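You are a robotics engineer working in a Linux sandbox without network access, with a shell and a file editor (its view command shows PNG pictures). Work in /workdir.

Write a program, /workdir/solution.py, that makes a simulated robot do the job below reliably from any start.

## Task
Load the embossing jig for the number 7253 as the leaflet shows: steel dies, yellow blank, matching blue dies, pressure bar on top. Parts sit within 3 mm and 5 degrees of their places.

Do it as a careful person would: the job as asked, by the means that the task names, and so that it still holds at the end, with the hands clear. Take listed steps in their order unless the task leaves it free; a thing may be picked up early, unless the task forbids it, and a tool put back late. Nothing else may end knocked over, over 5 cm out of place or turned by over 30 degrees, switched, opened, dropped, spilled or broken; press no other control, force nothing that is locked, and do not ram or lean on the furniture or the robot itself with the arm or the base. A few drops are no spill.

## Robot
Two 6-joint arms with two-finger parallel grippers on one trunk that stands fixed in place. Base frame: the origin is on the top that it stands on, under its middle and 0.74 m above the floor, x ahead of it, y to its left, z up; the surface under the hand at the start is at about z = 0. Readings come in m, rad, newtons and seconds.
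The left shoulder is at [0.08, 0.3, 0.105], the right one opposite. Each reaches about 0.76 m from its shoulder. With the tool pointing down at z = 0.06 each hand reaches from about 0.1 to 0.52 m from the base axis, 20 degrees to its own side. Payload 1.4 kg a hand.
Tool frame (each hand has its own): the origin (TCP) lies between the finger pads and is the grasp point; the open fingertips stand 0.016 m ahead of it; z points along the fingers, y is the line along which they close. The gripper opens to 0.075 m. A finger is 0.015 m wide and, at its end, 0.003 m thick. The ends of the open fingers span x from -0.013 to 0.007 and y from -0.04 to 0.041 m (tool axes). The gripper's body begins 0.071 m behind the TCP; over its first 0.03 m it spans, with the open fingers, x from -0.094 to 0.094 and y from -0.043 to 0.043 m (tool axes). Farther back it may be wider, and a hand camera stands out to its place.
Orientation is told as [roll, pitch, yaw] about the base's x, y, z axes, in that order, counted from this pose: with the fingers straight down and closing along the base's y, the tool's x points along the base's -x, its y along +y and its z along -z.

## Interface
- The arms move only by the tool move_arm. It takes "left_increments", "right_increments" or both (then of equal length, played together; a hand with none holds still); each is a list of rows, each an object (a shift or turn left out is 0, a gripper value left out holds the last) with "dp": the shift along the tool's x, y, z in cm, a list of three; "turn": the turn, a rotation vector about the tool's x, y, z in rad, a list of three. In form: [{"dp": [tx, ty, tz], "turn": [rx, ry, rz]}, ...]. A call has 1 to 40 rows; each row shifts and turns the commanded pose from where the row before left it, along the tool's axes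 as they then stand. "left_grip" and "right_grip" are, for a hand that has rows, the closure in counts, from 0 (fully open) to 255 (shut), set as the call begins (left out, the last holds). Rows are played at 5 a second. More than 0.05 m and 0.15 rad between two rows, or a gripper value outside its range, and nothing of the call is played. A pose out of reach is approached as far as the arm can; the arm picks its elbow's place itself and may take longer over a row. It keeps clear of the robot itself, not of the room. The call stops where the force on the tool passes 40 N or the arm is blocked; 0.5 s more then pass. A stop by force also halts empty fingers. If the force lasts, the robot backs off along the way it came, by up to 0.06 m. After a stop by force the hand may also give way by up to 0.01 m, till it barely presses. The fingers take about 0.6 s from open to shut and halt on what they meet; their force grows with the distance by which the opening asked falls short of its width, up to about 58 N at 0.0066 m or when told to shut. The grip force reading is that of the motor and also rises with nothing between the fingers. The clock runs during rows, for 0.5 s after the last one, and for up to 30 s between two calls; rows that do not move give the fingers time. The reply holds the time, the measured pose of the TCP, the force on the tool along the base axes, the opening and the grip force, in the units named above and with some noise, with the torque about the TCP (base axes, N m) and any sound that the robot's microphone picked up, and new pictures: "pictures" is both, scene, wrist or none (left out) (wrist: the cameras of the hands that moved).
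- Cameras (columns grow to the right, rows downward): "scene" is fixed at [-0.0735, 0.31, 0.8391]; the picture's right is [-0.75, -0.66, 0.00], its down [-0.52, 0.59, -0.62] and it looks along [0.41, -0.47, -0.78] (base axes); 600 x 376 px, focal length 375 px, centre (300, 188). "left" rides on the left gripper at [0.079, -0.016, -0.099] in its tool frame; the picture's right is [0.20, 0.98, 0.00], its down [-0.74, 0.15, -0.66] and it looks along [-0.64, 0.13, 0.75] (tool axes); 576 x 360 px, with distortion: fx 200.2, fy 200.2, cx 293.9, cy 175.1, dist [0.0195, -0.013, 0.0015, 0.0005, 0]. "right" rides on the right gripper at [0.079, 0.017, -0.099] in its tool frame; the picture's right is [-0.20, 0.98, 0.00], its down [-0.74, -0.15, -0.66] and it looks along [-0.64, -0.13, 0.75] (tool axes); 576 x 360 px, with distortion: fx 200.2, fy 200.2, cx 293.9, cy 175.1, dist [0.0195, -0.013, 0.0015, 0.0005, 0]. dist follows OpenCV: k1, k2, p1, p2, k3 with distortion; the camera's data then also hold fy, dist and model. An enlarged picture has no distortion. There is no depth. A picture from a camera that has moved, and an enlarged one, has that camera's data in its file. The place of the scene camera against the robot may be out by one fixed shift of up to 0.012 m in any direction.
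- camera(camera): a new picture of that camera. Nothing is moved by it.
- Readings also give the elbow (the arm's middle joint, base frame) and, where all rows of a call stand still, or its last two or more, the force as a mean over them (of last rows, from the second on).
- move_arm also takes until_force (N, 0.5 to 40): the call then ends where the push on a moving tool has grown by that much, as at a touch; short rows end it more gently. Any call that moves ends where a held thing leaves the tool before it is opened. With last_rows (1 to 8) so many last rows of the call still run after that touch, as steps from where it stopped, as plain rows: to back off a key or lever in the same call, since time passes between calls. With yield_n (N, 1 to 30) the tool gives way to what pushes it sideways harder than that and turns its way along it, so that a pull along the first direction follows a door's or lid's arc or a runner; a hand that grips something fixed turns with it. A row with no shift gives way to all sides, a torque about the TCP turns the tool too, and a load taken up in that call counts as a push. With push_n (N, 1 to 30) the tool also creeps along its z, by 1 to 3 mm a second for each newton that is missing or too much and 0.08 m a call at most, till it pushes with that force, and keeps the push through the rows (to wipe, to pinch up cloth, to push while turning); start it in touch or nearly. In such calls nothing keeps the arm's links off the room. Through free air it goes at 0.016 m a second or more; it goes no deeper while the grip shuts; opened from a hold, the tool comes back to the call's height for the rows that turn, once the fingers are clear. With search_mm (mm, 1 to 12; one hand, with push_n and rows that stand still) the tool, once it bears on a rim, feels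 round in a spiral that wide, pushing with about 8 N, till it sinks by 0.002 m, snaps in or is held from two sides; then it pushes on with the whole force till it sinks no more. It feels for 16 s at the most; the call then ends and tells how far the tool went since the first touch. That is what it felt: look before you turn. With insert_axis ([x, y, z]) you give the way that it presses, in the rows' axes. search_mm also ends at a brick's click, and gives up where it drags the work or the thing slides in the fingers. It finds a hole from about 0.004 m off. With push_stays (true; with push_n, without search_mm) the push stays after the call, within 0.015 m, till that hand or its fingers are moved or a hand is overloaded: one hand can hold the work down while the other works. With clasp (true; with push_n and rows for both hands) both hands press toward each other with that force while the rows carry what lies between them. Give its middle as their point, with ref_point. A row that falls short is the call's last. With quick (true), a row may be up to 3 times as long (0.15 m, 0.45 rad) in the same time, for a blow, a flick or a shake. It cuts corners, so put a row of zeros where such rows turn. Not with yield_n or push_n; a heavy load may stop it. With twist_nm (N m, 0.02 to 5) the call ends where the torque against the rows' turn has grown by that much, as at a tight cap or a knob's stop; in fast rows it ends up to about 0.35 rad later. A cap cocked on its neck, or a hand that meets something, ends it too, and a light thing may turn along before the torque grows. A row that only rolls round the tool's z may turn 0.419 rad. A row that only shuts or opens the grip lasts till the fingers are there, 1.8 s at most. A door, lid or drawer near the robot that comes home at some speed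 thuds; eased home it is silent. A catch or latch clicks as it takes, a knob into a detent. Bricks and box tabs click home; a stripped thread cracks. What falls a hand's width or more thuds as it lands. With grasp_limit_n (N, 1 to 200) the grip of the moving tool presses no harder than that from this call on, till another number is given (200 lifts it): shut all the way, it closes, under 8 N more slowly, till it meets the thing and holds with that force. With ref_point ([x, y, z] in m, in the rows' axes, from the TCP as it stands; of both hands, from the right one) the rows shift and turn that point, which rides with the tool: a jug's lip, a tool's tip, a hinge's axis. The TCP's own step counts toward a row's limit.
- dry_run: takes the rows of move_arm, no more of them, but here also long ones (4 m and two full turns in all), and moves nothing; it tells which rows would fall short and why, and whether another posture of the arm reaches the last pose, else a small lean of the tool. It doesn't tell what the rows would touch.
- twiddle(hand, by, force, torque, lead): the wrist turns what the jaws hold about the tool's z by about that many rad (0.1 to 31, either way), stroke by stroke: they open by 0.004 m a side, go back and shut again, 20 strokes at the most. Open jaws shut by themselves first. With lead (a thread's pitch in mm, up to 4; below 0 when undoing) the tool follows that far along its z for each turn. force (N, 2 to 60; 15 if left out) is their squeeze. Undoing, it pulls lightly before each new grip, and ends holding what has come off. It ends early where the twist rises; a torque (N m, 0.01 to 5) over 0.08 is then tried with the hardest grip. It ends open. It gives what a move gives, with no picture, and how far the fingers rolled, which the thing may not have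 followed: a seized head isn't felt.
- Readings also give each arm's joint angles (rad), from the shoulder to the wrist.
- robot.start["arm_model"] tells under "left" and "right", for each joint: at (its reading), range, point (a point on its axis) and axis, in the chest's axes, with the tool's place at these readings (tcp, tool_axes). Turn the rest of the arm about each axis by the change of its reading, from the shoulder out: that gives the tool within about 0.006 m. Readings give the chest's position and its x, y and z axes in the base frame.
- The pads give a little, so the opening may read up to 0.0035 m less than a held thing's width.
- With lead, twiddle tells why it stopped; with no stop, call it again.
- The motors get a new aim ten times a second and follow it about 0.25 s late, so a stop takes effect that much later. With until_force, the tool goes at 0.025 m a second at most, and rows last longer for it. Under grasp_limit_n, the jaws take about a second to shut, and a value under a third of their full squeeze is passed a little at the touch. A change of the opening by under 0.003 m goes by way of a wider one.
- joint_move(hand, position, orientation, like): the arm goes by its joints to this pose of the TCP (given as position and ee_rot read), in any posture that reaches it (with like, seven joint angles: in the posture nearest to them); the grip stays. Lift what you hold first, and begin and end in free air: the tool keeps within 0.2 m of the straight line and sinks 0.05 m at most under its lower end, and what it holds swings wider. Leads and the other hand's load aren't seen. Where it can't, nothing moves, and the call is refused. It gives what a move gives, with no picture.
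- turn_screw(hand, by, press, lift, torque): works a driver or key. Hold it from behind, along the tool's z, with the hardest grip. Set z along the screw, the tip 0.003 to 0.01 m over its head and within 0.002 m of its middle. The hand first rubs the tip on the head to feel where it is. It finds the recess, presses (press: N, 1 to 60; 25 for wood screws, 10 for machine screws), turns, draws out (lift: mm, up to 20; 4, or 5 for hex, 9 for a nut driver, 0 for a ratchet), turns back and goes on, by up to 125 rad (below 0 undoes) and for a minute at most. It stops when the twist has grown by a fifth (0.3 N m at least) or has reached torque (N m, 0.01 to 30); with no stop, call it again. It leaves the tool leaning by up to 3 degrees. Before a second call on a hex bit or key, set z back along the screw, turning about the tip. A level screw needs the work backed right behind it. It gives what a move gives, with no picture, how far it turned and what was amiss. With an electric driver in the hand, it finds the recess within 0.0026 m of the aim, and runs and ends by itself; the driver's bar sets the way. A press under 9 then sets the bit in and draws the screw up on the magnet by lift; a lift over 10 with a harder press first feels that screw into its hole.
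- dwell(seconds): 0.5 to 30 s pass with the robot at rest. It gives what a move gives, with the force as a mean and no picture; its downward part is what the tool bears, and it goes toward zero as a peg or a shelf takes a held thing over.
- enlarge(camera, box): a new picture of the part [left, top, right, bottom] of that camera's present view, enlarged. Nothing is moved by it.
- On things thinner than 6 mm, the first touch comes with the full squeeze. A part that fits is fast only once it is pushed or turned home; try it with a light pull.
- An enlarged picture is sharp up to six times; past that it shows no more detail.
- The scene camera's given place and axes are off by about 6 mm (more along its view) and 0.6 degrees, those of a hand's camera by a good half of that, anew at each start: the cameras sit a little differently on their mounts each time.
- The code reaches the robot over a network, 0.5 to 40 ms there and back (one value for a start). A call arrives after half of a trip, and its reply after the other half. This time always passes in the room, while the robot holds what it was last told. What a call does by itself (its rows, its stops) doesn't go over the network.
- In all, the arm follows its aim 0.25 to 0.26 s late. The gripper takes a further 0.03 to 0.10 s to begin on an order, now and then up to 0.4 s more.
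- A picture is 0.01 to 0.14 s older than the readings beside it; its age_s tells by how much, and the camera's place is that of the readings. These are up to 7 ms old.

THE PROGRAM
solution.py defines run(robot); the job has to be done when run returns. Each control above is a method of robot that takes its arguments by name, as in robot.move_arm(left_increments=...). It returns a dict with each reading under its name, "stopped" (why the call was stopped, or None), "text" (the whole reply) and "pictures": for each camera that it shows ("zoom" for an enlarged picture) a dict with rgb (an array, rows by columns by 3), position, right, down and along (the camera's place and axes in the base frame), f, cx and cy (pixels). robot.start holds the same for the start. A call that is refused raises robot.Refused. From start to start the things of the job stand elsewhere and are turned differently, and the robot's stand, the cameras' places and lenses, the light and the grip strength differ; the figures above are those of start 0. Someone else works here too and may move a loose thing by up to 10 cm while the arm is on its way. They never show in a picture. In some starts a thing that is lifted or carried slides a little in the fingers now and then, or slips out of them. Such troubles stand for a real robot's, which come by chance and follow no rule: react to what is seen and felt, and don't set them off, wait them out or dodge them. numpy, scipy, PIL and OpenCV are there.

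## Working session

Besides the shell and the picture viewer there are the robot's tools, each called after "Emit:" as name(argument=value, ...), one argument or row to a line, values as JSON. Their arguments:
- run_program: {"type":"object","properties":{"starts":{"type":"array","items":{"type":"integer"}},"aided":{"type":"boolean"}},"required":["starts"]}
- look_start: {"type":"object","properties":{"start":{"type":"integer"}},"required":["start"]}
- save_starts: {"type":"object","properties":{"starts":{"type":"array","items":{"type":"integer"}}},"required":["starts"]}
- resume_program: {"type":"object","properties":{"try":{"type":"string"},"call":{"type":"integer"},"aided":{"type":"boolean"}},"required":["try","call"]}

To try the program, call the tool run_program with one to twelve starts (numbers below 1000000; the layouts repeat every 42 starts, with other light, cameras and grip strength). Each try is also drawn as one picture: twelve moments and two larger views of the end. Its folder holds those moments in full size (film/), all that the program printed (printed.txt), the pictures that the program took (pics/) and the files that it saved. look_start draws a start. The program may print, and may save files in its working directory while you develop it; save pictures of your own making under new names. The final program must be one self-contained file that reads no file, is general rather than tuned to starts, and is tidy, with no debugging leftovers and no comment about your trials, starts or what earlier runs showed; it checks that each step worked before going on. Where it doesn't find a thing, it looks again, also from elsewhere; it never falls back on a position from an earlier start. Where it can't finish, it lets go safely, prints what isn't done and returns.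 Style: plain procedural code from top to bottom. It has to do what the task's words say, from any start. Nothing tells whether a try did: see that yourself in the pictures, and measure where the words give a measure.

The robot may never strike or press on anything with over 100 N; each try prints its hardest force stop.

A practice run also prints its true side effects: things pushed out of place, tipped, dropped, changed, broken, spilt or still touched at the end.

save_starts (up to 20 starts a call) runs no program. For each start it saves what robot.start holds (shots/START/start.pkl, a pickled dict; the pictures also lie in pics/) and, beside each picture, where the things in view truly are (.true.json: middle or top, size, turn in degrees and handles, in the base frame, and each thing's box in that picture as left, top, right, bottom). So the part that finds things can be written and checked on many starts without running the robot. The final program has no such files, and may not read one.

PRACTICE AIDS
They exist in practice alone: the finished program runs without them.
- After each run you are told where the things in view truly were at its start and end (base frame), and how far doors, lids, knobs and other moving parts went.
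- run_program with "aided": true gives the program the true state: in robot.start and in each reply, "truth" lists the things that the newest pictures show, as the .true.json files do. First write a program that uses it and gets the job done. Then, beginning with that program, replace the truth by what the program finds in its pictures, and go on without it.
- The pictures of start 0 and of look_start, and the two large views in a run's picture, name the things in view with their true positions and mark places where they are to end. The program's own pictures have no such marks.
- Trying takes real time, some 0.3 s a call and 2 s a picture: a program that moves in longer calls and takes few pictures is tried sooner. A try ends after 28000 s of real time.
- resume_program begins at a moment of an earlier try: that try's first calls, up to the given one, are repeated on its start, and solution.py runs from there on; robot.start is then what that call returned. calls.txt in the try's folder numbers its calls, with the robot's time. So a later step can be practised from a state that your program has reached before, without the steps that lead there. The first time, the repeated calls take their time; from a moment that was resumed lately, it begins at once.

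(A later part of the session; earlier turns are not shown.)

```bash
cd /workdir/dev; cat src/b_vision.py
```

```text
# ---------------------------------------------------------------- pictures

def picture_pose(picture):
    u, _, vt = np.linalg.svd(np.array([picture['right'], picture['down'], picture['along']], float).T)
    return pose(u @ vt, picture['position'])


def make_view(picture, camera_pose, cast):
    """A picture with its camera and a map for each colour; the table sets the white balance, kept in cast."""
    rgb = picture['rgb'].astype(np.float32)
    log = np.log(cv2.GaussianBlur(rgb, (0, 0), 0.7) + 6)
    u, v, light = log[..., 0] - log[..., 1], log[..., 2] - log[..., 1], log.mean(2)
    wood = (u > 0.15) & (u < 0.6) & (v < -0.15) & (v > -0.65) & (log[..., 1] > 3.6)
    if wood.mean() > 0.3:
        cast[:] = np.clip([np.median(u[wood]) - 0.33, np.median(v[wood]) + 0.38], -0.1, 0.1)
    u, v = u - cast[0], v - cast[1]
    light = light - (np.median(light[wood]) if wood.mean() > 0.08 else np.log(100))
    neutral = ramp(np.maximum(abs(u - 0.02), abs(v + 0.03)), 0.22, 0.13)
    maps = {'green': ramp(-u - v, 0.1, 0.24) * ramp(u, 0.14, 0.02) * ramp(v, -0.7, -0.55),
            'yellow': ramp(v, -0.6, -0.85) * ramp(u, 0.5, 0.38) * ramp(light, -0.35, -0.1),
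            'red': ramp(u + 0.85 * v, 0.18, 0.4) * ramp(u, 0.3, 0.45),
            'blue': ramp(v - u, 0.25, 0.55),
            'grey': neutral * ramp(light, 0.5, 0.25),
            'white': neutral * ramp(light, 0.15, 0.45),
            'table': ramp(u, 0.14, 0.22) * ramp(v, -0.14, -0.24) * ramp(v, -0.8, -0.65) * ramp(u + 0.85 * v, 0.3, 0.18)}
    return SimpleNamespace(rgb=rgb, maps={name: m.astype(np.float32) for name, m in maps.items()}, pose=camera_pose,
                           f=picture['f'], centre=np.array([picture['cx'], picture['cy']]),
                           clear=np.ones(rgb.shape[:2], np.float32))


def project(view, points):
    local = (np.asarray(points) - view.pose[:3, 3]) @ view.pose[:3, :3]
    return view.f * local[..., :2] / np.maximum(local[..., 2:], 1e-3) + view.centre


def sample(image, pixels):
    at = np.clip(pixels - 0.5, -1e4, 1e4).astype(np.float32)
    return cv2.remap(image, at[..., 0], at[..., 1], cv2.INTER_LINEAR)


def cover(view, points):
    """Marks what a convex body hides in the picture."""
    local = (points - view.pose[:3, 3]) @ view.pose[:3, :3]
    pixels = np.clip(project(view, points[local[:, 2] > 0.005]), -2e4, 2e4).astype(np.int32)
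    if len(pixels) > 2:
        cv2.fillConvexPoly(view.clear, cv2.convexHull(pixels), 0)


def cover_hand(view, tool, opening):
    sections = [(0.017, -0.009, 0.009, 0.005), (-0.005, -0.016, 0.014, 0.010), (-0.048, -0.05, 0.025, 0.03),
                (-0.075, -0.09, 0.025, 0.03)]
    for side, pair in product((-1, 1), zip(sections, sections[1:])):
        cover(view, apply(tool, [(x, side * (opening / 2 + y), z) for z, back, front, thick in pair
                                 for x in (back, front) for y in (-0.001, thick)]))
    cover(view, apply(tool, list(product((-0.1, 0.03), (-0.07, 0.07), (-0.069, -0.16)))))


# ---------------------------------------------------------------- edge models and their fit

def trace(polygon, z, step, trim=0.0):
    """Points along an anticlockwise polygon, with their outward normals."""
    points, normals = [], []
    for a, b in zip(polygon, np.roll(polygon, -1, 0)):
        length, along = np.linalg.norm(b - a) - 2 * trim, unit(b - a)
        count = max(1, round(length / step))
        for s in trim + (np.arange(count) + 0.5) / count * length:
            points.append([*(a + along * s), z])
            normals.append([along[1], -along[0], 0])
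    return np.array(points), np.array(normals)


def rectangle(width, length):
    return np.array([(-1, -1), (1, -1), (1, 1), (-1, 1)]) * [width / 2, length / 2]


@lru_cache(None)
def outlines(name):
    kind = kind_of(name)
    width, length, height = SIZE[kind]
    lines = {'top': trace(rectangle(width, length), height, 0.002 if kind in ('steel', 'blue') else 0.003, 0.004)}
    if kind == 'jig':
        lines['stripe'] = trace(rectangle(0.2, 0.006) + [0, -0.045], height, 0.003, 0.001)
    if kind in HOLES:
        ring = np.array([[np.cos(a), np.sin(a), 0] for a in np.arange(20) * np.pi / 10])
        lines['holes'] = (np.vstack([[0, y, height] + radius * ring for y, radius in HOLES[kind]]),
                          np.vstack([-ring, -ring]))
    if kind == 'steel':
        lines['digit'] = trace(DIGITS[name[-1]], height + RELIEF, 0.0015)
    if kind == 'blue':
        points, normals = trace(DIGITS[name[-1]], height, 0.0015, 0.0002)
        lines['digit'] = (points + 0.00095 * normals, -normals)
    return lines


def pin_edges(eye):
    points, tangents, normals = [], [], []
    for x, y, radius, tip, top in PINS:
        if np.hypot(x - eye[0], y - eye[1]) > 0.4 * (eye[2] - top):
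            away = unit(np.array([x - eye[0], y - eye[1], 0]))
            across = np.array([away[1], -away[0], 0])
            for side, depth in product((-1, 1), (0.0035, 0.005, 0.007, 0.009)):
                points.append([x, y, top - depth] + side * radius * across)
                tangents.append([0, 0, 1])
                normals.append(side * across)
            for angle in (-0.5, -0.17, 0.17, 0.5):
                normals.append(away * np.cos(angle) + across * np.sin(angle))
                points.append([x, y, top] + tip * normals[-1])
                tangents.append(np.cross([0, 0, 1], normals[-1]))
    return [np.reshape(rows, (-1, 3)) for rows in (points, tangents, normals)]


def edges(name, eye, pinned=False):
    """What a thing shows to an eye in its frame: (points, tangents, normals away from the colour, colour, rule)."""
    kind, lines = kind_of(name), outlines(name)
    colour, rounding = COLOUR[kind], 0.0012 if kind == 'jig' else 0.0

    def flat(points, normals, shade, rule):
        return points, np.cross([0, 0, 1], normals), normals, shade, rule

    points, normals = lines['top']
    near, tangents = ((eye - points) * normals).sum(1) > 0, np.cross([0, 0, 1], normals)
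    rim = points - rounding * (normals + [0, 0, 1])
    rim[near, 2] = 0.6 * rounding
    out = unit(np.cross(tangents, rim - eye))
    out *= np.sign((out * (normals + np.outer(np.where(near, -1, 1), [0, 0, 1]))).sum(1))[:, None]
    rim += rounding * out
    found = [(rim[part], tangents[part], out[part], colour, rule) for part, rule in ((~near, 'rim'), (near, 'foot'))]
    if kind == 'jig':
        return found + [flat(*lines['stripe'], 'yellow', 'rim'), (*pin_edges(eye), 'green', 'pin')]
    if kind != 'blank':
        found.append(flat(points[near], normals[near], colour, 'crease'))
    if kind in HOLES and not pinned:
        found.append(flat(*lines['holes'], colour, 'hole'))
    if kind == 'blue':
        found.append(flat(*lines['digit'], colour, 'hole'))
    if kind == 'steel':
        points, normals = lines['digit']
        far = ((eye - points) * normals).sum(1) < 0.1 * eye[2]
        found.append(flat(points[far], normals[far], 'white', 'rim'))
    return found


def hidden(points, eye, name, frame):
    """Which points a part at this frame hides from the eye."""
    box = corners(name, 0.0015)
    start, end = apply(inverse(frame), points), apply(inverse(frame), eye)
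    times = (np.array([box.min(0), box.max(0) + [0, 0, 0.001]])[:, None] - start) / (end - start + 1e-9)
    return np.maximum(times.min(0).max(1), 0) < np.minimum(times.max(0).min(1), 1)


def seek(view, pixels, normals, colour, rule, reach):
    """How far along its normal each edge lies in the picture, and how sure that is."""
    steps = np.arange(-np.ceil(reach) - 4, np.ceil(reach) + 4.01, 0.5)
    at = pixels[:, None] + normals[:, None] * steps[None, :, None]
    rgb, member = sample(view.rgb, at), sample(view.maps[colour], at)
    inner, outer, light = member[:, 3:-13], member[:, 13:-3], rgb.mean(2) + 8
    slope, drop = np.linalg.norm(rgb[:, 9:-7] - rgb[:, 7:-9], axis=2), np.log(light[:, 4:-12] / light[:, 12:-4])
    if rule == 'hole':
        likely = inner * ramp(drop, 0.05, 0.3)
    elif rule == 'crease':
        likely = inner * ramp(abs(drop), 0.03, 0.2)
    elif rule == 'pin':
        likely = (1 - inner) * np.maximum(outer, ramp(drop, 0.1, 0.4))
    elif (colour, rule) == ('grey', 'foot'):
        likely = ramp(-drop, 0.05, 0.3) * (1 - outer)
    else:
        likely = inner * (1 - outer)
    steps, contrast = steps[8:-8], slope / (light[:, 8:-8] + 20)
    peak = np.zeros(slope.shape, bool)
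    peak[:, 1:-1] = (slope[:, 1:-1] >= slope[:, :-2]) & (slope[:, 1:-1] > slope[:, 2:]) & (contrast[:, 1:-1] > 0.03)
    score = peak * likely * np.sqrt(np.minimum(contrast, 0.5)) * np.exp(-0.7 * (steps / reach) ** 2)
    row, best = np.arange(len(score)), np.clip(score.argmax(1), 2, len(steps) - 3)
    hump = np.stack([slope[row, best + d] for d in range(-2, 3)], 1)
    hump = np.maximum(hump - 0.5 * hump[:, 2:3], 0) + 1e-9
    sure = (score[row, best] > 0) * likely[row, best] * ramp(contrast[row, best], 0.02, 0.12)
    return steps[best] + 0.5 * hump @ np.arange(-2, 3) / hump.sum(1), sure * (0.5 if rule == 'foot' else 1)


def edge_rows(view, name, frame, reach, riders, screens):
    """For each visible edge point: how a motion of the thing shifts it in the picture, its offset, its weight."""
    eye, rows = view.pose[:3, 3], [np.zeros((0, 8))]
    pieces = {name: frame, **{part: frame @ seat for part, seat in riders.items()}}
    for piece, where in pieces.items():
        for points, tangents, normals, colour, rule in edges(piece, apply(inverse(where), eye), piece != name):
            if not len(points):
                continue
            world = apply(where, points)
            pixels = project(view, world)
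            seen = sample(view.clear, pixels[None])[0] > 0.99
            for other, there in {**pieces, **screens}.items():
                if other not in (piece, 'jig') and seen.any():
                    seen &= ~hidden(world, eye, other, there)
            if not seen.any():
                continue
            world, pixels, axes = world[seen], pixels[seen], where[:3, :3].T
            along = unit(project(view, world + 1e-4 * tangents[seen] @ axes) - pixels)
            across = np.c_[along[:, 1], -along[:, 0]]
            across *= np.sign(((project(view, world + 1e-4 * normals[seen] @ axes) - pixels) * across).sum(1))[:, None]
            local = (world - eye) @ view.pose[:3, :3]
            shift = np.c_[across, -(across * local[:, :2]).sum(1) / local[:, 2]] * view.f / local[:, 2:]
            shift = shift @ view.pose[:3, :3].T
            rows.append(np.c_[shift, np.cross(world - frame[:3, 3], shift),
                              np.transpose(seek(view, pixels, across, colour, rule, reach))])
    return np.vstack(rows)


def fit(views, name, guess, spread, doubt, riders={}, screens={}):
    """The pose near the guess at which a thing's edges lie on those in the pictures.

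    spread is how far it may be shifted along and turned about the guess's axes, doubt how far its edges may be.
    riders are parts that sit on the thing (in its frame), screens are parts that may hide it.
    """
    frame, axes = guess.copy(), np.kron(np.eye(2), guess[:3, :3])
    prior = axes @ np.diag(1 / np.square(spread)) @ axes.T
    scales = [view.f / np.linalg.norm(view.pose[:3, 3] - guess[:3, 3]) for view in views]
    for level in doubt * 0.65 ** np.arange(int(np.log(doubt * max(scales) / 2) / np.log(1 / 0.65)) + 3):
        reaches = [np.clip(level * scale, 2, 40) for scale in scales]
        blocks = [edge_rows(view, name, frame, reach, riders, screens) for view, reach in zip(views, reaches)]
        rows, reach = np.vstack(blocks), np.repeat(reaches, [len(block) for block in blocks])
        if len(rows) < 30:
            return SimpleNamespace(pose=guess, quality=0.0)
        slopes, offsets, sure = rows[:, :6], rows[:, 6], rows[:, 7]
        done, step = np.r_[frame[:3, 3] - guess[:3, 3], turn_of(frame[:3, :3] @ guess[:3, :3].T)], np.zeros(6)
        for width in (0.6, 0.4, 0.3, 0.2, 0.2):
            weight = sure / (1 + ((offsets - slopes @ step) / (width * reach)) ** 2) ** 2 * 4 / reach ** 2
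            information = slopes.T @ (slopes * weight[:, None])
            step = np.linalg.solve(information + prior, slopes.T @ (weight * offsets) - prior @ done)
        frame = pose(rotation(step[3:]) @ frame[:3, :3], frame[:3, 3] + step[:3])
    good = (sure > 0.15) & (abs(offsets - slopes @ step) < 1)
    return SimpleNamespace(pose=frame, quality=good.mean(), count=good.sum(),
                           error=np.linalg.inv(information + np.eye(6)))


# ---------------------------------------------------------------- finding things in a picture

def ground(centre, half, step, z):
    """A grid of points on a level plane; its rows run along y and its columns along x."""
    x, y = (c + np.arange(-round(h / step), round(h / step) + 1) * step for c, h in zip(centre, half))
    return np.dstack([*np.meshgrid(x, y), np.full((len(y), len(x)), z)])


def disc(diameter):
    return cv2.getStructuringElement(cv2.MORPH_ELLIPSE, (diameter | 1,) * 2)


def overhead(view, image, grid):
    """An image of the view as it lies on the grid, without what is hidden or seen too flat."""
    rays = grid - view.pose[:3, 3]
    steep = -rays[..., 2] > 0.3 * np.linalg.norm(rays, axis=2)
    return sample(image * view.clear, project(view, grid)) * steep


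def long_guesses(view, name, z):
    """Poses of the patches that have the colour and the size of the jig, the blank or the bar."""
    grid = ground((0.4, 0), (0.6, 1.0), 0.002, z + SIZE[name][2] / 2)
    patch = (overhead(view, view.maps[COLOUR[name]], grid) > 0.5).astype(np.uint8)
    patch = cv2.morphologyEx(patch, cv2.MORPH_CLOSE, disc(9))
    guesses, (short, long) = [], sorted(SIZE[name][:2])
    for contour in cv2.findContours(patch, cv2.RETR_EXTERNAL, cv2.CHAIN_APPROX_SIMPLE)[0]:
        (x, y), (a, b), angle = cv2.minAreaRect(grid[contour[:, 0, 1], contour[:, 0, 0], :2].astype(np.float32))
        if 0.8 < max(a, b) / long < 1.3 and 0.7 * short < min(a, b) < 1.25 * short + 0.025:
            yaw = np.radians(angle) + (0 if (a > b) == (name == 'jig') else np.pi / 2)
            guesses += [lying(x, y, z, yaw + flip) for flip in ((0, np.pi) if name == 'jig' else (0,))]
    return guesses


def die_spots(view, kind):
    """Places where a die of this kind may lie."""
    grid = ground((0.4, 0), (0.6, 1.0), 0.002, 0.012)
    body = overhead(view, view.maps[COLOUR[kind]], grid)
    if kind == 'steel':
        digit = cv2.GaussianBlur(overhead(view, view.maps['white'], grid), (0, 0), 4)
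        body = cv2.GaussianBlur(body, (0, 0), 8)
        score = digit * (digit > 0.08) * (digit < 0.6) * (body > 0.15)
    else:
        score = cv2.GaussianBlur(body, (0, 0), 9)
        score *= score > 0.25
    return grid[(score > 0) & (score == cv2.dilate(score.astype(np.float32), disc(21)))] * [1, 1, 0]


@lru_cache(None)
def die_pattern(name, degrees):
    """A die's top at 1 mm a pixel: how bright the body, the digit and the surroundings are, and where it is."""
    pattern, mask = np.zeros((2, 81, 81), np.float32)

    def paint(image, polygon, value):
        points = polygon @ rz(np.radians(degrees))[:2, :2].T * 1000 + 40
        cv2.fillPoly(image, [np.round(points * 16).astype(np.int32)], value, shift=4)

    paint(pattern, rectangle(0.031, 0.067), 1.0)
    paint(pattern, DIGITS[name[-1]], -1.0 if kind_of(name) == 'steel' else -0.5)
    paint(mask, rectangle(0.044, 0.08), 1.0)
    pattern = cv2.GaussianBlur(pattern, (0, 0), 1.0)
    pattern = (pattern - pattern[mask > 0].mean()) * mask
    return pattern / np.linalg.norm(pattern)


def die_guess(view, kind, spot):
    """The name and pose of the die that matches the picture best around a spot."""
    grid = ground(spot[:2], (0.058, 0.058), 0.001, spot[2] + 0.015)
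    body = overhead(view, view.maps[COLOUR[kind]], grid)
    if kind == 'steel':
        face = body - overhead(view, view.maps['white'], grid)
    else:
        blue = overhead(view, view.rgb[..., 2], grid)
        top = np.percentile(blue[body > 0.5], 70) if (body > 0.5).any() else 255
        face = body * ramp(blue, 0.4 * top + 1, 0.9 * top + 2)
    ranked = []
    for digit, degrees in product(NUMBER, range(0, 360, 8)):
        match = cv2.matchTemplate(face.astype(np.float32), die_pattern(f'{kind} {digit}', degrees), cv2.TM_CCORR)
        _, score, _, (column, row) = cv2.minMaxLoc(match)
        ranked.append((score, digit, degrees, *grid[row + 40, column + 40, :2]))
    _, digit, degrees, x, y = max(ranked)
    return f'{kind} {digit}', lying(x, y, spot[2], np.radians(degrees))


def read_digit(view, kind, frame):
    """(agreement, name, pose) of the digit that a die at this pose shows, upright or upside down."""
    grid, readings = ground((0, 0), (0.013, 0.018), 0.0005, 0.0155 if kind == 'steel' else 0.014), []
    for digit, flip in product(NUMBER, (0, np.pi)):
        turned = frame @ pose(rz(flip))
        pixels = project(view, apply(turned, grid))
        seen = sample(view.clear, pixels) > 0.99
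        shape = cv2.fillPoly(np.zeros(grid.shape[:2], np.float32),
                             [np.round((DIGITS[digit] + [0.013, 0.018]) * 2000).astype(np.int32)], 1.0)
        if kind == 'blue':
            shape = -cv2.dilate(shape, disc(5))
        light, shape = sample(view.rgb[..., 2], pixels)[seen], cv2.GaussianBlur(shape, (0, 0), 1.5)[seen]
        agreement = unit(light - light.mean()) @ unit(shape - shape.mean()) if seen.mean() > 0.6 else 0.0
        readings.append((agreement, f'{kind} {digit}', turned))
    return max(readings, key=lambda reading: reading[0])


def fingertip(view, point):
    """The direction of a fingertip that shows against the bare table near this point, in the camera's axes."""
    size = int(0.016 * view.f / np.linalg.norm(point - view.pose[:3, 3]))
    left, top = (project(view, point) - size).astype(int)
    window = np.s_[max(top, 0):top + 2 * size, max(left, 0):left + 2 * size]
    table, warmth = view.maps['table'][window] > 0.5, view.rgb[window][..., 0] - view.rgb[window][..., 2]
    if table.shape != (2 * size, 2 * size) or table.mean() < 0.55 or table[:size // 3].mean() < 0.98:
        return None
    finger = cv2.resize(warmth, None, fx=4, fy=4, interpolation=cv2.INTER_CUBIC) < 0.55 * np.median(warmth[table])
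    _, labels, stats, _ = cv2.connectedComponentsWithStats(finger.astype(np.uint8))
    if len(stats) < 2:
        return None
    rows, columns = np.nonzero(labels == 1 + stats[1:, cv2.CC_STAT_AREA].argmax())
    apex = rows < rows.min() + size // 3
    widest = max(np.ptp(columns[rows == row]) for row in np.unique(rows[rows < rows.min() + 2 * size]))
    if widest > 2.2 * size or rows.max() < 8 * size - 2:
        return None
    pixel = [left + (columns[apex].mean() + 0.5) / 4, top + rows.min() / 4]
    return unit(np.r_[(pixel - view.centre) / view.f, 1])
```

```bash
cd /workdir/dev; cat src/c_motion.py src/d_plan.py
```

```text
# ---------------------------------------------------------------- the robot's state

class Trouble(Exception):
    """A step has not worked."""


def read_pose(reading, hand):
    return pose(Rotation.from_euler('xyz', reading[hand + '_ee_rot']).as_matrix() @ DOWN, reading[hand + '_position'])


def new_bot(robot):
    """All that the program knows. model holds eight joint errors for each arm, then the jig's x, y and yaw."""
    start = robot.start
    bot = SimpleNamespace(robot=robot, reading=start, arms={}, lenses={}, things={}, loaded={}, held=None, failed=[],
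                          model=np.zeros(19), doubt=np.diag(np.square(([0.035] * 6 + [0.015] * 2) * 2 + [1, 1, 3])),
                          floor=np.zeros(FLOOR.shape[:2], np.float32))
    for camera, picture in start['pictures'].items():
        bot.lenses[camera] = SimpleNamespace(pose=picture_pose(picture), f=picture['f'], cast=np.zeros(2),
                                             centre=np.array([picture['cx'], picture['cy']]),
                                             size=np.array(picture['rgb'].shape[1::-1]))
    for hand in HANDS:
        tool = read_pose(start, hand)
        bot.arms[hand] = SimpleNamespace(command=tool, side=np.zeros(6), trim=np.zeros(6), parked=False,
                                         mount=inverse(tool) @ bot.lenses[hand].pose)
    return bot


def joint_errors(model, hand, joints):
    """How far the true joints are from their readings: fixed offsets, and the sag under the arm's weight."""
    errors = model[8 * HANDS.index(hand):][:8]
    forearm = FOREARM * np.sin(joints[1] + joints[2] - KINK)
    return errors[:6] + [0, errors[6] * (2 * UPPER_ARM * np.sin(joints[1]) + forearm), errors[7] * forearm, 0, 0, 0]


def read_joints(bot, hand):
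    return joints_for(hand, read_pose(bot.reading, hand))


def tool_pose(bot, hand, model=None):
    joints = read_joints(bot, hand)
    return forward(hand, joints + joint_errors(bot.model if model is None else model, hand, joints))


def motor_joints(bot, hand, tool):
    joints = joints_for(hand, tool)
    return joints - joint_errors(bot.model, hand, joints)


def leeway(bot, hand, tool):
    """The angle by which the joints keep off their limits at this pose; below zero it is out of reach."""
    joints = motor_joints(bot, hand, tool)
    return min((joints - LIMITS[:, 0]).min(), (LIMITS[:, 1] - joints).min(), joints_for(hand, tool)[2] - LIMITS[2, 0])


def opening(bot, hand):
    return bot.reading[hand + '_gripper_width']


def learn(bot, hand, name, found, z):
    """Corrects the joint errors by the sight of a thing that lies level at height z; the jig also keeps its place.

    Returns the thing's pose under the corrected errors.
    """
    in_tool = inverse(tool_pose(bot, hand)) @ found.pose

    def misfit(model):
        frame = tool_pose(bot, hand, model) @ in_tool
        return np.r_[frame[:2, 3] - model[16:18], frame[2, 3] - z, -frame[1, 2], frame[0, 2],
                     wrap(yaw_of(frame) - model[18])]

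    used = list(range(6)) if name == 'jig' else [2, 3, 4]
    noise = (4 * found.error + np.diag(np.square([0.0012] * 3 + [0.005] * 3)))[np.ix_(used, used)]
    slopes = np.transpose([misfit(bot.model + 1e-5 * e) - misfit(bot.model) for e in np.eye(19)])[used] / 1e-5
    error = misfit(bot.model)[used]

    def surprise():
        return error @ np.linalg.solve(slopes @ bot.doubt @ slopes.T + noise, error)

    if name == 'jig' and surprise() > 25:
        bot.doubt[16:, 16:] += np.eye(3)
    if surprise() < 40:
        gain = bot.doubt @ slopes.T @ np.linalg.inv(slopes @ bot.doubt @ slopes.T + noise)
        bot.model, bot.doubt = bot.model - gain @ error, bot.doubt - gain @ slopes @ bot.doubt
        bot.doubt += np.diag(np.square([0.0004] * 16 + [0.0003, 0.0003, 0.001]))
    return tool_pose(bot, hand) @ in_tool


def look(bot, camera, points=None):
    """A new view from a camera: all that it sees, or enlarged so that it just shows these points."""
    lens = bot.lenses[camera]
    if camera in HANDS:
        lens.pose = tool_pose(bot, camera) @ bot.arms[camera].mount
    middle, half = lens.size / 2, lens.size / 2
    if points is not None:
        pixels = np.clip(project(lens, points), 0, lens.size)
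        half = half * np.clip((np.ptp(pixels, axis=0) / lens.size).max(), 1 / 6, 1)
        middle = np.clip((pixels.min(0) + pixels.max(0)) / 2, half, lens.size - half)
    box = [int(value) for value in np.round([*(middle - half), *(middle + half)])]
    view = make_view(bot.robot.enlarge(camera=camera, box=box)['pictures']['zoom'], lens.pose, lens.cast)
    view.clear[:3], view.clear[-3:], view.clear[:, :3], view.clear[:, -3:] = 0, 0, 0, 0
    if camera in HANDS:
        cover_hand(view, tool_pose(bot, camera), opening(bot, camera))
    return view


# ---------------------------------------------------------------- moving

def between(start, goal, step, angle):
    """Poses along the straight way to the goal, the goal included."""
    shift, turn = goal[:3, 3] - start[:3, 3], turn_of(inverse(start) @ goal)
    count = max(1, int(np.ceil(max(np.linalg.norm(shift) / step, np.linalg.norm(turn) / angle))))
    return [pose(start[:3, :3] @ rotation(turn * s), start[:3, 3] + shift * s) for s in np.arange(1, count + 1) / count]


def row_to(start, goal):
    step = inverse(start) @ goal
    return {'dp': (100 * step[:3, 3]).tolist(), 'turn': turn_of(step).tolist()}


def play(bot, hand, rows, width=None, **options):
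    if width is not None:
        options[hand + '_grip'] = int(round(255 * (1 - np.clip(width, 0, OPEN) / OPEN)))
    bot.arms[hand].parked = False
    for first in range(0, len(rows), 40):
        bot.reading = bot.robot.move_arm(**{hand + '_increments': rows[first:first + 40]}, **options)
        if bot.reading['stopped']:
            bot.arms[hand].command = read_pose(bot.reading, hand)
            raise Trouble(f"the {hand} arm was stopped: {bot.reading['stopped']}")


def move(bot, hand, goals, width=None, step=0.03, rest=1, free=True):
    """Takes the tool through the goals, leading each joint by its friction. In free air it learns what else lags."""
    arm, here, last, rows = bot.arms[hand], tool_pose(bot, hand), read_joints(bot, hand), []
    for goal in goals:
        for frame in between(here, goal, step, 0.12):
            wanted = motor_joints(bot, hand, frame)
            arm.side, last = np.clip(arm.side + (wanted - last) / 0.0015, -1, 1), wanted
            for command in between(arm.command, forward(hand, wanted + arm.trim + FRICTION * arm.side), 0.045, 0.145):
                rows.append(row_to(arm.command, command))
                arm.command = command
        here = goal
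    play(bot, hand, rows + [{}] * rest, width)
    if free:
        if distance(tool_pose(bot, hand), here) > 0.025:
            arm.command, arm.trim = read_pose(bot.reading, hand), np.zeros(6)
            raise Trouble(f'the {hand} arm has not got to its goal')
        arm.trim = np.clip(arm.trim + 0.7 * (last - read_joints(bot, hand)), -0.025, 0.025)


def distance(a, b):
    return np.linalg.norm(a[:3, 3] - b[:3, 3])


def settle(bot, hand, goal, tolerance, lever=0.03, step=0.01):
    """Moves to a goal nearby until the readings agree with it; turns count by what they do at the lever's end."""
    for _ in range(5):
        move(bot, hand, [goal], step=step, rest=2)
        here = tool_pose(bot, hand)
        if np.hypot(distance(here, goal), lever * np.linalg.norm(turn_of(inverse(here) @ goal))) < tolerance:
            return


def grip(bot, hand, width, **options):
    play(bot, hand, [{}] * 5, width, **options)


# ---------------------------------------------------------------- keeping clear

CELL = 0.004
FLOOR = ground((0.4, 0), (0.6, 1.0), CELL, 0)


def cells(points):
    return np.clip(np.round((points[..., :2] - FLOOR[0, 0, :2]) / CELL).astype(np.int32), 0,
                   np.array(FLOOR.shape[1::-1], np.int32) - 1)


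def stamp(heights, points, height):
    area = cv2.fillConvexPoly(np.zeros(heights.shape, np.uint8), cv2.convexHull(cells(points)), 1) > 0
    heights[area] = np.maximum(heights[area], height)
    return area


def map_floor(bot, views):
    """The heights of all that is not part of the job: low for any other thing, tall for the white leaflet."""
    table, white = (np.max([overhead(view, view.maps[colour], FLOOR) for view in views], 0) > 0.5
                    for colour in ('table', 'white'))
    other = (~table).astype(np.uint8)
    for name, frame in bot.things.items():
        other[stamp(np.zeros(table.shape), apply(frame, corners(name, 0.014)), 0)] = 0
    other = cv2.morphologyEx(other, cv2.MORPH_OPEN, disc(5))
    sheet = cv2.morphologyEx((other & white).astype(np.uint8), cv2.MORPH_CLOSE, disc(13)) & other
    sheet = cv2.morphologyEx(sheet, cv2.MORPH_OPEN, disc(23))
    bot.floor = np.maximum(0.028 * other, np.minimum(3 * CELL * cv2.distanceTransform(sheet, cv2.DIST_L2, 3), 0.27))
    bot.floor = bot.floor.astype(np.float32)
    for place, radius, height in ((BASE['left'], 0.04, 0.15), (BASE['right'], 0.04, 0.15), (np.zeros(3), 0.03, 0.6)):
        bot.floor[np.linalg.norm(FLOOR[..., :2] - place[:2], axis=2) < radius] = height


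def obstacles(bot, without, margin):
    """A map of the heights of all things but these, each widened by the margin."""
    heights = bot.floor.copy()
    frames = {name: frame for name, frame in bot.things.items() if name not in without}
    if 'jig' in frames:
        frames.update({name: frames['jig'] @ seat for name, seat in bot.loaded.items()})
        for x, y, radius, _, top in PINS:
            stamp(heights, apply(frames['jig'], np.c_[rectangle(radius, radius) + [x, y], np.zeros(4)]), top + radius)
    for name, frame in frames.items():
        box = apply(frame, corners(name))
        stamp(heights, box, box[:, 2].max() + RELIEF)
    return cv2.dilate(heights, disc(2 * round(margin / CELL) + 1))


def hand_points(width):
    """Points on the fingers, the gripper's body and the camera, in the tool's frame."""
    sections = [(0.013, -0.006, 0.003, 0.003), (0.0, -0.013, 0.009, 0.007), (-0.02, -0.02, 0.015, 0.014),
                (-0.045, -0.035, 0.022, 0.025)]
    fingers = [(x, side * (width / 2 + y), z) for z, back, front, thick in sections
               for side in (-1, 1) for x in (back, (back + front) / 2, front) for y in (0, thick)]
    return np.array(fingers + list(product(np.linspace(-0.094, 0.094, 13), np.linspace(-0.045, 0.045, 7), [-0.071])))


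def part_points(name):
    width, length, _ = SIZE[kind_of(name)]
    return ground((0, 0), (width / 2, length / 2), min(width / 4, 0.009), 0).reshape(-1, 3)


def clearance(heights, points):
    at = cells(points)
    return (points[:, 2] - heights[at[:, 1], at[:, 0]]).min()


def radius_of(hand, frame):
    return np.linalg.norm(frame[:2, 3] - BASE[hand][:2])


def at_radius(hand, frame, radius):
    out = unit(np.r_[frame[:2, 3] - BASE[hand][:2], 0]) * (radius - radius_of(hand, frame))
    return pose(frame[:3, :3], frame[:3, 3] + out)


def within_reach(bot, hand, frame):
    """The pose, drawn toward the arm's base as far as it takes."""
    for pull in np.arange(0, 0.2, 0.005):
        nearer = at_radius(hand, frame, radius_of(hand, frame) - pull)
        if leeway(bot, hand, nearer) > 0.03:
            return nearer
    return frame


def levelled(tool, held):
    """The tool's pose, tilted so that the part that it holds is level."""
    up = (tool @ held)[:3, 2]
    return pose(rotation(unit(np.cross(up, [0, 0, 1])) * np.arccos(np.clip(up[2], -1, 1))) @ tool[:3, :3], tool[:3, 3])


def upper_hull(values):
    hull = []
    for i, value in enumerate(values):
        while len(hull) > 1 and ((values[hull[-1]] - values[hull[-2]]) * (i - hull[-2])
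                                 <= (value - values[hull[-2]]) * (hull[-1] - hull[-2])):
            hull.pop()
        hull.append(i)
    return np.interp(np.arange(len(values)), hull, values[hull])


def route(bot, hand, start, goal, width, name=None, held=None):
    """Poses that take the hand, and a part held level, over the obstacles and no higher; None if there is no way."""
    body = hand_points(width) if name is None else np.vstack([hand_points(width), apply(held, part_points(name))])
    first, last = joints_for(hand, start), joints_for(hand, goal)
    count = 2 + int(np.max(abs(last - first) * [25, 25, 25, 15, 15, 10]))
    swing = [forward(hand, first + s * (last - first)) for s in np.linspace(0, 1, count)]
    if name is not None:
        swing = [levelled(frame, held) for frame in swing]
    for margin, aside in ((0.02, 0.012), (0.012, 0.008), (0.005, 0.004)):
        heights = obstacles(bot, [name], aside)
        for widest in (1.0, 0.48, 0.42, 0.36, 0.3, 0.24):
            arc = [at_radius(hand, frame, np.clip(radius_of(hand, frame), 0.17, widest)) for frame in swing]
            path = [start] + between(start, arc[0], 0.012, 0.1) + arc[1:] + between(arc[-1], goal, 0.012, 0.1)
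            z = np.array([frame[2, 3] for frame in path])
            lowest = z + [margin - clearance(heights, apply(frame, body)) for frame in path]
            lifts = np.maximum(upper_hull(lowest) - z, 0)
            path = [raised(frame, lift) for frame, lift in zip(path, lifts)]
            if max(lifts[0], lifts[-1]) < 0.07 and all(leeway(bot, hand, frame) > 0.012 for frame in path[1:]):
                return path + [goal]
    return None


def thinned(path, step):
    """The path with poses about a step apart, slower and with a halt at either end."""
    kept = [path[0], path[0]]
    for i, frame in enumerate(path[1:-2], 1):
        stride = step * min(1, 0.3 + 0.15 * min(i, len(path) - 2 - i))
        if distance(kept[-1], frame) > stride or np.linalg.norm(turn_of(inverse(kept[-1]) @ frame)) > 3.5 * stride:
            kept.append(frame)
    return kept + [path[-2], path[-2], path[-1]]


def clear_of_robot(bot, hand, path):
    """Whether the robot itself lets the arm follow a path."""
    poses = [bot.arms[hand].command] + [forward(hand, motor_joints(bot, hand, path[i]))
                                        for i in np.unique(np.linspace(0, len(path) - 1, 20).astype(int))]
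    reply = bot.robot.dry_run(**{hand + '_increments': [row_to(a, b) for a, b in zip(poses, poses[1:])]})
    return 'fall short' not in reply['text']


def travel(bot, hand, goal, width=None):
    load = (bot.held.name, bot.held.pose) if bot.held and bot.held.hand == hand else ()
    path = route(bot, hand, tool_pose(bot, hand), goal, max(opening(bot, hand), width or 0), *load)
    if path is None:
        raise Trouble(f'the {hand} arm has no clear way')
    move(bot, hand, thinned(path, 0.016 if load else 0.022), width, step=0.04)


def park(bot, hand):
    if not bot.arms[hand].parked:
        travel(bot, hand, forward(hand, [1.1 * SIDE[hand], -0.15, 1.65, 1.35, 0, 0]))
        bot.arms[hand].parked = True


def other_hand(hand):
    return HANDS[1 - HANDS.index(hand)]


# ---------------------------------------------------------------- choosing grasps and places

FINGERTIP, FINGERTIP_RADIUS = np.array([-0.002, 0, 0.009]), 0.007


@lru_cache(None)
def grasps(kind):
    """The ways to hold a part, the plainest first: the tool's pose in the part's frame and how wide it opens."""
    width, length, _ = SIZE[kind]
    die, found = kind in ('steel', 'blue'), []
    for quarter, pitch, lean, skew, shift in product((1, 3, 0, 2), (0, 10, -10, 20, -20, 28, 35, 40, 44),
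                                                     (0, 6, -6, 12, -12), (0, 15, -15, 30, -30), (0, 0.018)):
        across = quarter % 2 == 1
        if (not die and (skew or shift or not across)) or (not across and (skew or shift or lean)):
            continue
        span = width / np.cos(np.radians(skew)) + 0.02 * np.tan(np.radians(abs(skew))) if across else length
        wide, slant = min(span + 0.02, OPEN), np.sin(np.radians(abs(lean)))
        low = -0.0045 - slant * span / 2 if kind == 'blank' else max(0.0035, 0.002 + slant * wide / 2)
        heading = rz(quarter * np.pi / 2)
        axes = heading @ rz(np.radians(skew)) @ rx(np.radians(lean)) @ ry(-np.radians(pitch)) @ DOWN
        tool = pose(axes, heading @ [-shift, 0, low + FINGERTIP_RADIUS] - axes @ FINGERTIP)
        cost = ((pitch + 2) / 18) ** 2 + abs(lean) / 4 + abs(skew) / 6 + shift / 0.005 + (0 if across else 2)
        found.append(SimpleNamespace(cost=cost, tool=tool, wide=wide, span=width if across else length,
                                     square=not (skew or shift or (lean and kind != 'blank'))))
    return sorted(found, key=lambda grasp: grasp.cost)


def pin_top(name):
    return POST_TOP if name == 'bar' else PIN_TOP


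def in_jig(name, slot, held):
    """The tool's pose in the jig's frame that seats the part. The blank goes in with the fingertips level."""
    if name == 'blank':
        lean = np.arctan2(held[1, 2], held[1, 0])
        lean = lean - np.pi * round(lean / np.pi)
        slot = raised(slot, SIZE['blank'][0] / 2 * abs(np.sin(lean))) @ pose(ry(lean))
    return slot @ inverse(held)


def slot_for(bot, hand, name, held):
    """(cost, slot) for the best way to put a part that is held so into the jig, or None."""
    options = []
    for slot in slots(name):
        seated = in_jig(name, slot, held)
        if abs(seated[0 if kind_of(name) in ('steel', 'blue') else 1, 1]) < 0.97 or seated[2, 2] > -np.cos(0.53):
            continue
        tool = bot.things['jig'] @ seated
        room = min(leeway(bot, hand, raised(tool, up)) for up in (0, pin_top(name) - slot[2, 3] + 0.016))
        if room > 0.04 and clearance(bot.floor, apply(tool, hand_points(0.04))) > 0.005:
            options.append((0.1 / room + 2 * ramp(radius_of(hand, tool), 0.2, 0.12), slot))
    return min(options, key=lambda option: option[0], default=None)


def pick_cost(bot, hand, name, frame, grasp, heights):
    """What it costs to take a part at this pose with this grasp, or None where that can't be done."""
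    tool = frame @ grasp.tool
    room = leeway(bot, hand, tool)
    if room < 0.025 or leeway(bot, hand, raised(tool, 0.022)) < 0.015:
        return None
    points = apply(tool, hand_points(grasp.wide))
    gap = min(clearance(heights, points) + 0.002, clearance(heights, points[points[:, 2] > 0.02]))
    if gap < -0.03:
        return None
    used = sum(name == other and hand == arm and grasp is tried for other, arm, tried in bot.failed)
    return (grasp.cost + 0.05 / room + 2 * ramp(radius_of(hand, tool), 0.2, 0.12) + 3 * used
            + (30 - 1000 * gap if gap < 0 else 0))


def direct_grasps(bot, name):
    """(cost, hand, grasp, slot) for the grasps with which a hand can put the part into the jig."""
    found = []
    for hand, grasp in product(HANDS, grasps(kind_of(name))):
        place = slot_for(bot, hand, name, inverse(grasp.tool)) if grasp.square else None
        if place:
            found.append((place[0], hand, grasp, place[1]))
    return found


def resting_places(bot, hand, name, held):
    """Free places on the table for a held part, best first by how well it can be taken from there to the jig."""
    wide, near = obstacles(bot, [name], 0.022), obstacles(bot, [name], 0.004)
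    onward = sorted(direct_grasps(bot, name), key=lambda way: way[0] + way[2].cost)
    onward = [way for arm in HANDS for way in [way for way in onward if way[1] == arm][:6]]
    footprint, body, places = part_points(name), hand_points(0.06), []
    for x, y, yaw in product(np.arange(0.14, 0.58, 0.03), np.arange(-0.6, 0.61, 0.03), np.arange(12) * np.pi / 6):
        frame = lying(x, y, 0, yaw)
        tool = frame @ inverse(held)
        if not 0.2 < radius_of(hand, frame) < 0.56 or clearance(wide, apply(frame, footprint)) < 0:
            continue
        if leeway(bot, hand, raised(tool, 0.04)) < 0.06 or leeway(bot, hand, tool) < 0.06:
            continue
        if clearance(near, apply(raised(tool, 0.004), body)) < 0:
            continue
        costs = [(cost, pick_cost(bot, arm, name, frame, grasp, near)) for cost, arm, grasp, _ in onward
                 if radius_of(arm, frame) < 0.58]
        cost = min([a + b for a, b in costs if b is not None], default=50)
        places.append((cost + 3 * distance(frame, bot.things[name]) + 2 * distance(frame, bot.things['jig']), frame))
    return [frame for _, frame in sorted(places, key=lambda place: place[0])]


def over_slot(bot, name, slot, held, gap):
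    return raised(bot.things['jig'] @ in_jig(name, slot, held), pin_top(name) - slot[2, 3] + gap)


def choose_grasp(bot, name):
    """The hand, the grasp and the way to it: straight on to the jig if that is easy, else by way of the table."""
    frame, heights, options = bot.things[name], obstacles(bot, [name], 0.004), []
    direct = {(hand, id(grasp)): (cost, slot) for cost, hand, grasp, slot in direct_grasps(bot, name)}
    for hand, grasp in product(HANDS, grasps(kind_of(name))):
        cost = pick_cost(bot, hand, name, frame, grasp, heights) if radius_of(hand, frame) < 0.75 else None
        if cost is not None:
            onward, slot = direct.get((hand, id(grasp)), (40 if name == 'blank' else 6, None))
            options.append((cost + onward, hand, grasp, slot))
    for _, hand, grasp, slot in sorted(options, key=lambda option: option[0])[:40]:
        tool, held = frame @ grasp.tool, inverse(grasp.tool)
        above = within_reach(bot, hand, raised(tool, 0.04))
        if slot is not None and not route(bot, hand, above, over_slot(bot, name, slot, held, 0.014), grasp.span, name, held):
            continue
        path = route(bot, hand, tool_pose(bot, hand), above, grasp.wide)
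        if path:
            park(bot, other_hand(hand))
            if clear_of_robot(bot, hand, path + [tool]):
                return hand, grasp
    raise Trouble(f'no hand can take the {name} where it lies')
```

```bash
cd /workdir/dev; cat src/e_job.py; cat dbg.py opt.py
```

```text
# ---------------------------------------------------------------- looking round

ON_TABLE = [0.03, 0.03, 0.004, 0.015, 0.015, 0.3]
ANYHOW = [0.03, 0.03, 0.03, 0.08, 0.08, 0.3]


def rest_height(name):
    return BATTEN if name == 'blank' else 0.0


def swing_to(bot, hand, joints):
    """Goes to a posture high above all things by way of the joints."""
    start = read_joints(bot, hand)
    path = [start + s * (np.array(joints) - start) for s in np.linspace(0, 1, 2 + int(8 * abs(joints - start).max()))]
    move(bot, hand, [forward(hand, q + joint_errors(bot.model, hand, q)) for q in path[1:]], OPEN, step=0.04, rest=2)


def lookout(base, side, shoulder=-0.3, pitch=-0.3):
    """A high posture with the hand swung to one side so that its camera looks down."""
    return np.array([base, shoulder, np.pi + pitch - shoulder - 1.45, 1.45, -0.62 * side, 1.57 * side])


def rise(bot, hand):
    """Lifts the hand above all things, drawing it in first."""
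    joints = read_joints(bot, hand)
    if tool_pose(bot, hand)[2, 3] < 0.2:
        park(bot, hand) if tool_pose(bot, hand)[2, 3] < 0.1 else None
        joints = read_joints(bot, hand)
        swing_to(bot, hand, np.r_[joints[0], -0.45, 1.75, 1.45, 0, joints[5]])


def find_mount(bot, hand):
    """Corrects the camera's place on the hand by where it sees the two fingertips."""
    arm, rays = bot.arms[hand], {}
    for base in (0.0, 0.4, -0.3, 0.7, 0.2, -0.5, 0.55):
        swing_to(bot, hand, lookout(base * SIDE[hand], SIDE[hand]))
        tips = {side: np.array([0.006, side * (opening(bot, hand) / 2 + 0.002), 0.013]) for side in (-1, 1)}
        tool = tool_pose(bot, hand)
        view = look(bot, hand, apply(tool, [tips[-1] - [0, 0.025, 0], tips[1] + [0, 0.025, 0]]))
        for side, tip in tips.items():
            ray = fingertip(view, apply(tool, tip))
            if ray is not None:
                rays[side] = np.eye(3) - np.outer(*[arm.mount[:3, :3] @ ray] * 2)
        if len(rays) == 2:
            place = np.linalg.solve(sum(rays.values()), sum(rays[side] @ tips[side] for side in rays))
            if np.linalg.norm(place - arm.mount[:3, 3]) < 0.016:
                arm.mount = pose(arm.mount[:3, :3], place)
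                return
            rays = {}
    print(f'The {hand} camera has not seen its fingertips; its place is taken as given.')


def screens_for(bot, name):
    """The parts that may stand between a camera and this thing."""
    screens = {other: frame for other, frame in bot.things.items() if other not in (name, 'jig')}
    if name != 'jig' and 'jig' in bot.things:
        screens.update({other: bot.things['jig'] @ seat for other, seat in bot.loaded.items() if other != name})
    return {other: frame for other, frame in screens.items()
            if name not in bot.things or distance(frame, bot.things[name]) < 0.3}


def fit_thing(bot, views, name, guess, spread, doubt):
    return fit(views, name, guess, spread, doubt, bot.loaded if name == 'jig' else {}, screens_for(bot, name))


def scan(bot, camera, spread=ON_TABLE):
    """Looks for the missing things in what one camera sees now; returns that view."""
    wide = look(bot, camera)
    missing = [name for name in ['jig'] + ORDER if name not in bot.things and name not in bot.loaded]
    for name in [name for name in missing if name in ('jig', 'blank', 'bar')]:
        fits, close = [], None
        for z in {rest_height(name), 0.0}:
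            for guess in long_guesses(wide, name, z):
                if close is None or distance(guess, fits[-1].pose) > 0.03:
                    close = look(bot, camera, apply(guess, corners(name, 0.025)))
                fits.append(fit_thing(bot, [close], name, guess, spread, 0.012))
        best = max(fits, key=lambda found: found.quality, default=None)
        if best and best.quality > 0.5:
            bot.things[name] = best.pose
    for kind in {kind_of(name) for name in missing} & {'steel', 'blue'}:
        for spot in die_spots(wide, kind):
            known = [frame for name, frame in bot.things.items() if kind_of(name) == kind]
            known += [bot.things['jig'] @ seat for seat in bot.loaded.values() if 'jig' in bot.things]
            if any(np.linalg.norm(frame[:2, 3] - spot[:2]) < 0.028 for frame in known) or radius_of('left', pose(place=spot)) > 1.2:
                continue
            close = look(bot, camera, spot + np.array(list(product((-0.05, 0.05), (-0.05, 0.05), (0.01,)))))
            name, guess = die_guess(close, kind, spot)
            agreement, name, guess = read_digit(close, kind, fit([close], name, guess, spread, 0.005).pose)
            found = fit([close], name, guess, spread, 0.003)
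            if agreement > 0.65 and found.quality > 0.4 and name not in bot.loaded:
                bot.things[name] = found.pose
    return wide


def sweep(bot, wanted, rounds):
    """Looks over the table from above, hand after hand, and with the scene camera; returns the hands' views."""
    views = []
    for side, bases, pitch in rounds:
        for hand in HANDS:
            rise(bot, other_hand(hand))
            swing_to(bot, other_hand(hand), lookout(1.2 * SIDE[other_hand(hand)], side * SIDE[other_hand(hand)]))
            rise(bot, hand)
            for base in bases:
                swing_to(bot, hand, lookout(base * SIDE[hand], side * SIDE[hand], pitch=pitch))
                views.append(scan(bot, hand))
        if all(name in bot.things for name in wanted):
            break
        scan(bot, 'scene')
    return views


def calibrate(bot, hand):
    """Learns the arm's joint errors from views of the jig out of several high postures."""
    for side, shoulder in ((1, -0.45), (1, 0.15), (-1, 0.0), (-1, -0.45)):
        options = []
        for base, pitch, tilt in product(np.arange(-1.0, 1.3, 0.1), (-0.25, -0.45, -0.65), (0.35, 0.6, 0.85)):
            joints = lookout(base * SIDE[hand], side * SIDE[hand], shoulder, pitch)
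            joints[4] = np.sign(joints[4]) * tilt
            tool = forward(hand, joints)
            seen = apply(inverse(tool @ bot.arms[hand].mount), bot.things['jig'][:3, 3])
            if tool[2, 3] > 0.3 and np.linalg.norm(tool[:2, 3]) > 0.17:
                options.append((np.linalg.norm(unit(seen) - [0, -0.33, 0.94]) + 0.5 * seen[2], tuple(joints)))
        swing_to(bot, hand, np.array(min(options)[1]))
        wide = look(bot, hand)
        guesses = [guess for guess in long_guesses(wide, 'jig', 0) if np.cos(yaw_of(guess) - yaw_of(bot.things['jig'])) > 0]
        guess = min(guesses, key=lambda frame: distance(frame, bot.things['jig']), default=bot.things['jig'])
        rough = fit_thing(bot, [wide], 'jig', guess, ANYHOW, 0.02)
        found = fit_thing(bot, [look(bot, hand, apply(rough.pose, corners('jig', 0.02)))], 'jig', rough.pose, ANYHOW, 0.005)
        if found.quality > 0.6:
            bot.things['jig'] = learn(bot, hand, 'jig', found, 0)
    swing_to(bot, hand, lookout(1.2 * SIDE[hand], SIDE[hand]))


ROUNDS = [(1, (1.2, 0.65, 0.1, -0.45), -0.3), (-1, (0.6, 0.1, -0.4, -0.9), -0.5), (1, (1.6, 0.9, 0.35, -0.2), -0.6)]


def survey(bot):
    """Finds the jig, calibrates both arms on it, then finds the parts and maps all else."""
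    for hand in HANDS:
        rise(bot, hand)
        find_mount(bot, hand)
        swing_to(bot, hand, lookout(1.2 * SIDE[hand], SIDE[hand]))
    scan(bot, 'scene')
    if 'jig' not in bot.things:
        sweep(bot, ['jig'], ROUNDS)
    if 'jig' not in bot.things:
        raise Trouble('the jig is nowhere to be seen')
    bot.things = {'jig': bot.things['jig']}
    for hand in HANDS:
        calibrate(bot, hand)
    map_floor(bot, sweep(bot, ORDER, ROUNDS))




# ======================= development wrapper =======================
import pickle as _pk, time as _tm, traceback as _tb, os as _os, sys as _sys
np.set_printoptions(precision=1, suppress=True, linewidth=170)
_D = SimpleNamespace(calls=0, n=0, bot=None, t0=_tm.time(), truth={}, log=[])
def _p(*a): print('[%3d %4.0f]' % (_D.calls, _tm.time() - _D.t0), *a, flush=True)
def _fmt(T): return '%s r%s y%.1f' % (1000 * T[:3, 3], np.degrees([-T[1, 2], T[0, 2]]), np.degrees(yaw_of(T)))
class _R:
    def __init__(s, r): s.r = r; s.start = r.start; s.Refused = r.Refused
    def __getattr__(s, k):
        f = getattr(s.r, k)
        def g(**a):
            _D.calls += 1; o = f(**a)
            if o.get('truth'): _D.last_truth = o['truth']
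            if k == 'dry_run' and 'short' in o['text']: _p('dry', o['text'][:200])
            if k == 'move_arm' and ('sound' in o['text'] or 'short' in o['text'] or o['stopped']): _p('MOVE', [l for l in o['text'].split('\n') if 'sound' in l or 'short' in l or 'stopped' in l])
            return o
        return g
_look = look
def look(bot, camera, points=None):
    v = _look(bot, camera, points); v.id = _D.calls; v.camera = camera
    d = dict(vars(v)); d.pop('maps'); d['rgb'] = cv2.imencode('.png', v.rgb.astype(np.uint8))[1]; d['clear'] = cv2.imencode('.png', v.clear.astype(np.uint8))[1]
    d['cast'] = bot.lenses[camera].cast.copy()
    if camera in HANDS: d.update(tool=tool_pose(bot, camera), q=read_joints(bot, camera), side=bot.arms[camera].side.copy(), width=opening(bot, camera))
    _D.log.append(('view', d)); return v
_fit = fit
def fit(views, name, guess, spread, doubt, riders={}, screens={}):
    f = _fit(views, name, guess, spread, doubt, riders, screens)
    _D.log.append(('fit', dict(views=[v.id for v in views], poses=[v.pose.copy() for v in views], name=name, guess=guess, spread=spread, doubt=doubt, riders=dict(riders), screens=dict(screens), pose=f.pose, quality=f.quality, by=_sys._getframe(2).f_code.co_name if _sys._getframe(1).f_code.co_name == 'fit_thing' else _sys._getframe(1).f_code.co_name)))
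    if VERBOSE > 1: _p('   fit', name, 'q%.2f' % f.quality, getattr(f, 'count', 0), _fmt(f.pose), 'moved', 1000 * (f.pose - guess)[:3, 3])
    return f
def _wrap(name, after):
    f = globals()[name]
    def g(*a, **k):
        r = f(*a, **k); after(r, *a, **k); return r
    globals()[name] = g
VERBOSE = 1
_wrap('find_mount', lambda r, b, h: _p('mount', h, 1000 * b.arms[h].mount[:3, 3]))
_wrap('calibrate', lambda r, b, h: _p('calib', h, np.degrees(b.model[8 * HANDS.index(h):][:8]), _fmt(b.things['jig'])))
_wrap('choose_grasp', lambda r, b, n: _p('GRASP', n, r[0], 'cost %.1f span %.0f' % (r[1].cost, r[1].span * 1000), 'z-axis', 100 * r[1].tool[:3, 2], 'at', _fmt(b.things[n])))
_wrap('see_held', lambda r, b, v=None: None if v else _p(' held', 1000 * b.held.pose[:3, 3], np.degrees(turn_of(b.held.pose @ pose(DOWN @ rz(np.pi / 2 * round(yaw_of(inverse(b.held.pose) @ pose(DOWN)) / (np.pi / 2)))))), 'w%.1f' % (1000 * opening(b, b.held.hand))))
_wrap('see_both', lambda r, b, s, d=0: _p(' both beside %.1f above' % (1000 * r[0]), 1000 * r[1], 'rel', _fmt(inverse(b.things['jig'] @ s) @ tool_pose(b, b.held.hand) @ b.held.pose), 'q', *['%.2f' % e['quality'] for k, e in _D.log[-2:] if k == 'fit'], 'F', np.array(b.reading[b.held.hand + '_contact_force']), 'in', 1000 * b.held.pose[:3, 3]))
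_wrap('set_aside', lambda r, b: _p(' aside'))
_wrap('check_seat', lambda r, b, h, n, s: _p('SEATED', n, _fmt(inverse(b.things['jig'] @ s) @ _D.log[-1][1]['pose']), 'q%.2f' % _D.log[-1][1]['quality'], 'jig', _fmt(b.things['jig'])))
def _state(bot, tag):
    d = dict(vars(bot)); d['robot'] = None; d['reading'] = {k: v for k, v in bot.reading.items() if k != 'pictures'}; d['failed'] = []
    _pk.dump((d, _D.calls), open('state_%s.pkl' % tag.replace(' ', ''), 'wb'))
def _after_survey(r, b):
    for n, T in b.things.items(): _p('  thing', n, _fmt(T)) if VERBOSE > 1 else None
    _p('survey found', len(b.things)); cv2.imwrite('floor.png', np.clip(obstacles(b, [], 0) * 2500, 0, 255).astype(np.uint8).T[::-1, ::-1])
_wrap('survey', _after_survey)
_load = load
def load(bot, name):
    if name in bot.loaded: return True
    if STOP == name: raise SystemExit
    _state(bot, name); _p('=== LOAD', name, 'call', _D.calls); return _load(bot, name)
_run = run
RESUME = None; STOP = None
def run(robot):
    global new_bot, survey
    robot = _R(robot); _D.t0 = _tm.time()
    if RESUME:
        d, _D.calls = _pk.load(open(RESUME, 'rb')); bot = SimpleNamespace(**d); bot.robot = robot
        new_bot = lambda r: bot; survey = lambda b: None
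    try: _run(robot)
    except SystemExit: pass
    except Exception: print(_tb.format_exc())
    _p('end'); _pk.dump(_D.log, open('log.pkl', 'wb'))
VERBOSE=2; STOP='steel 2'
```

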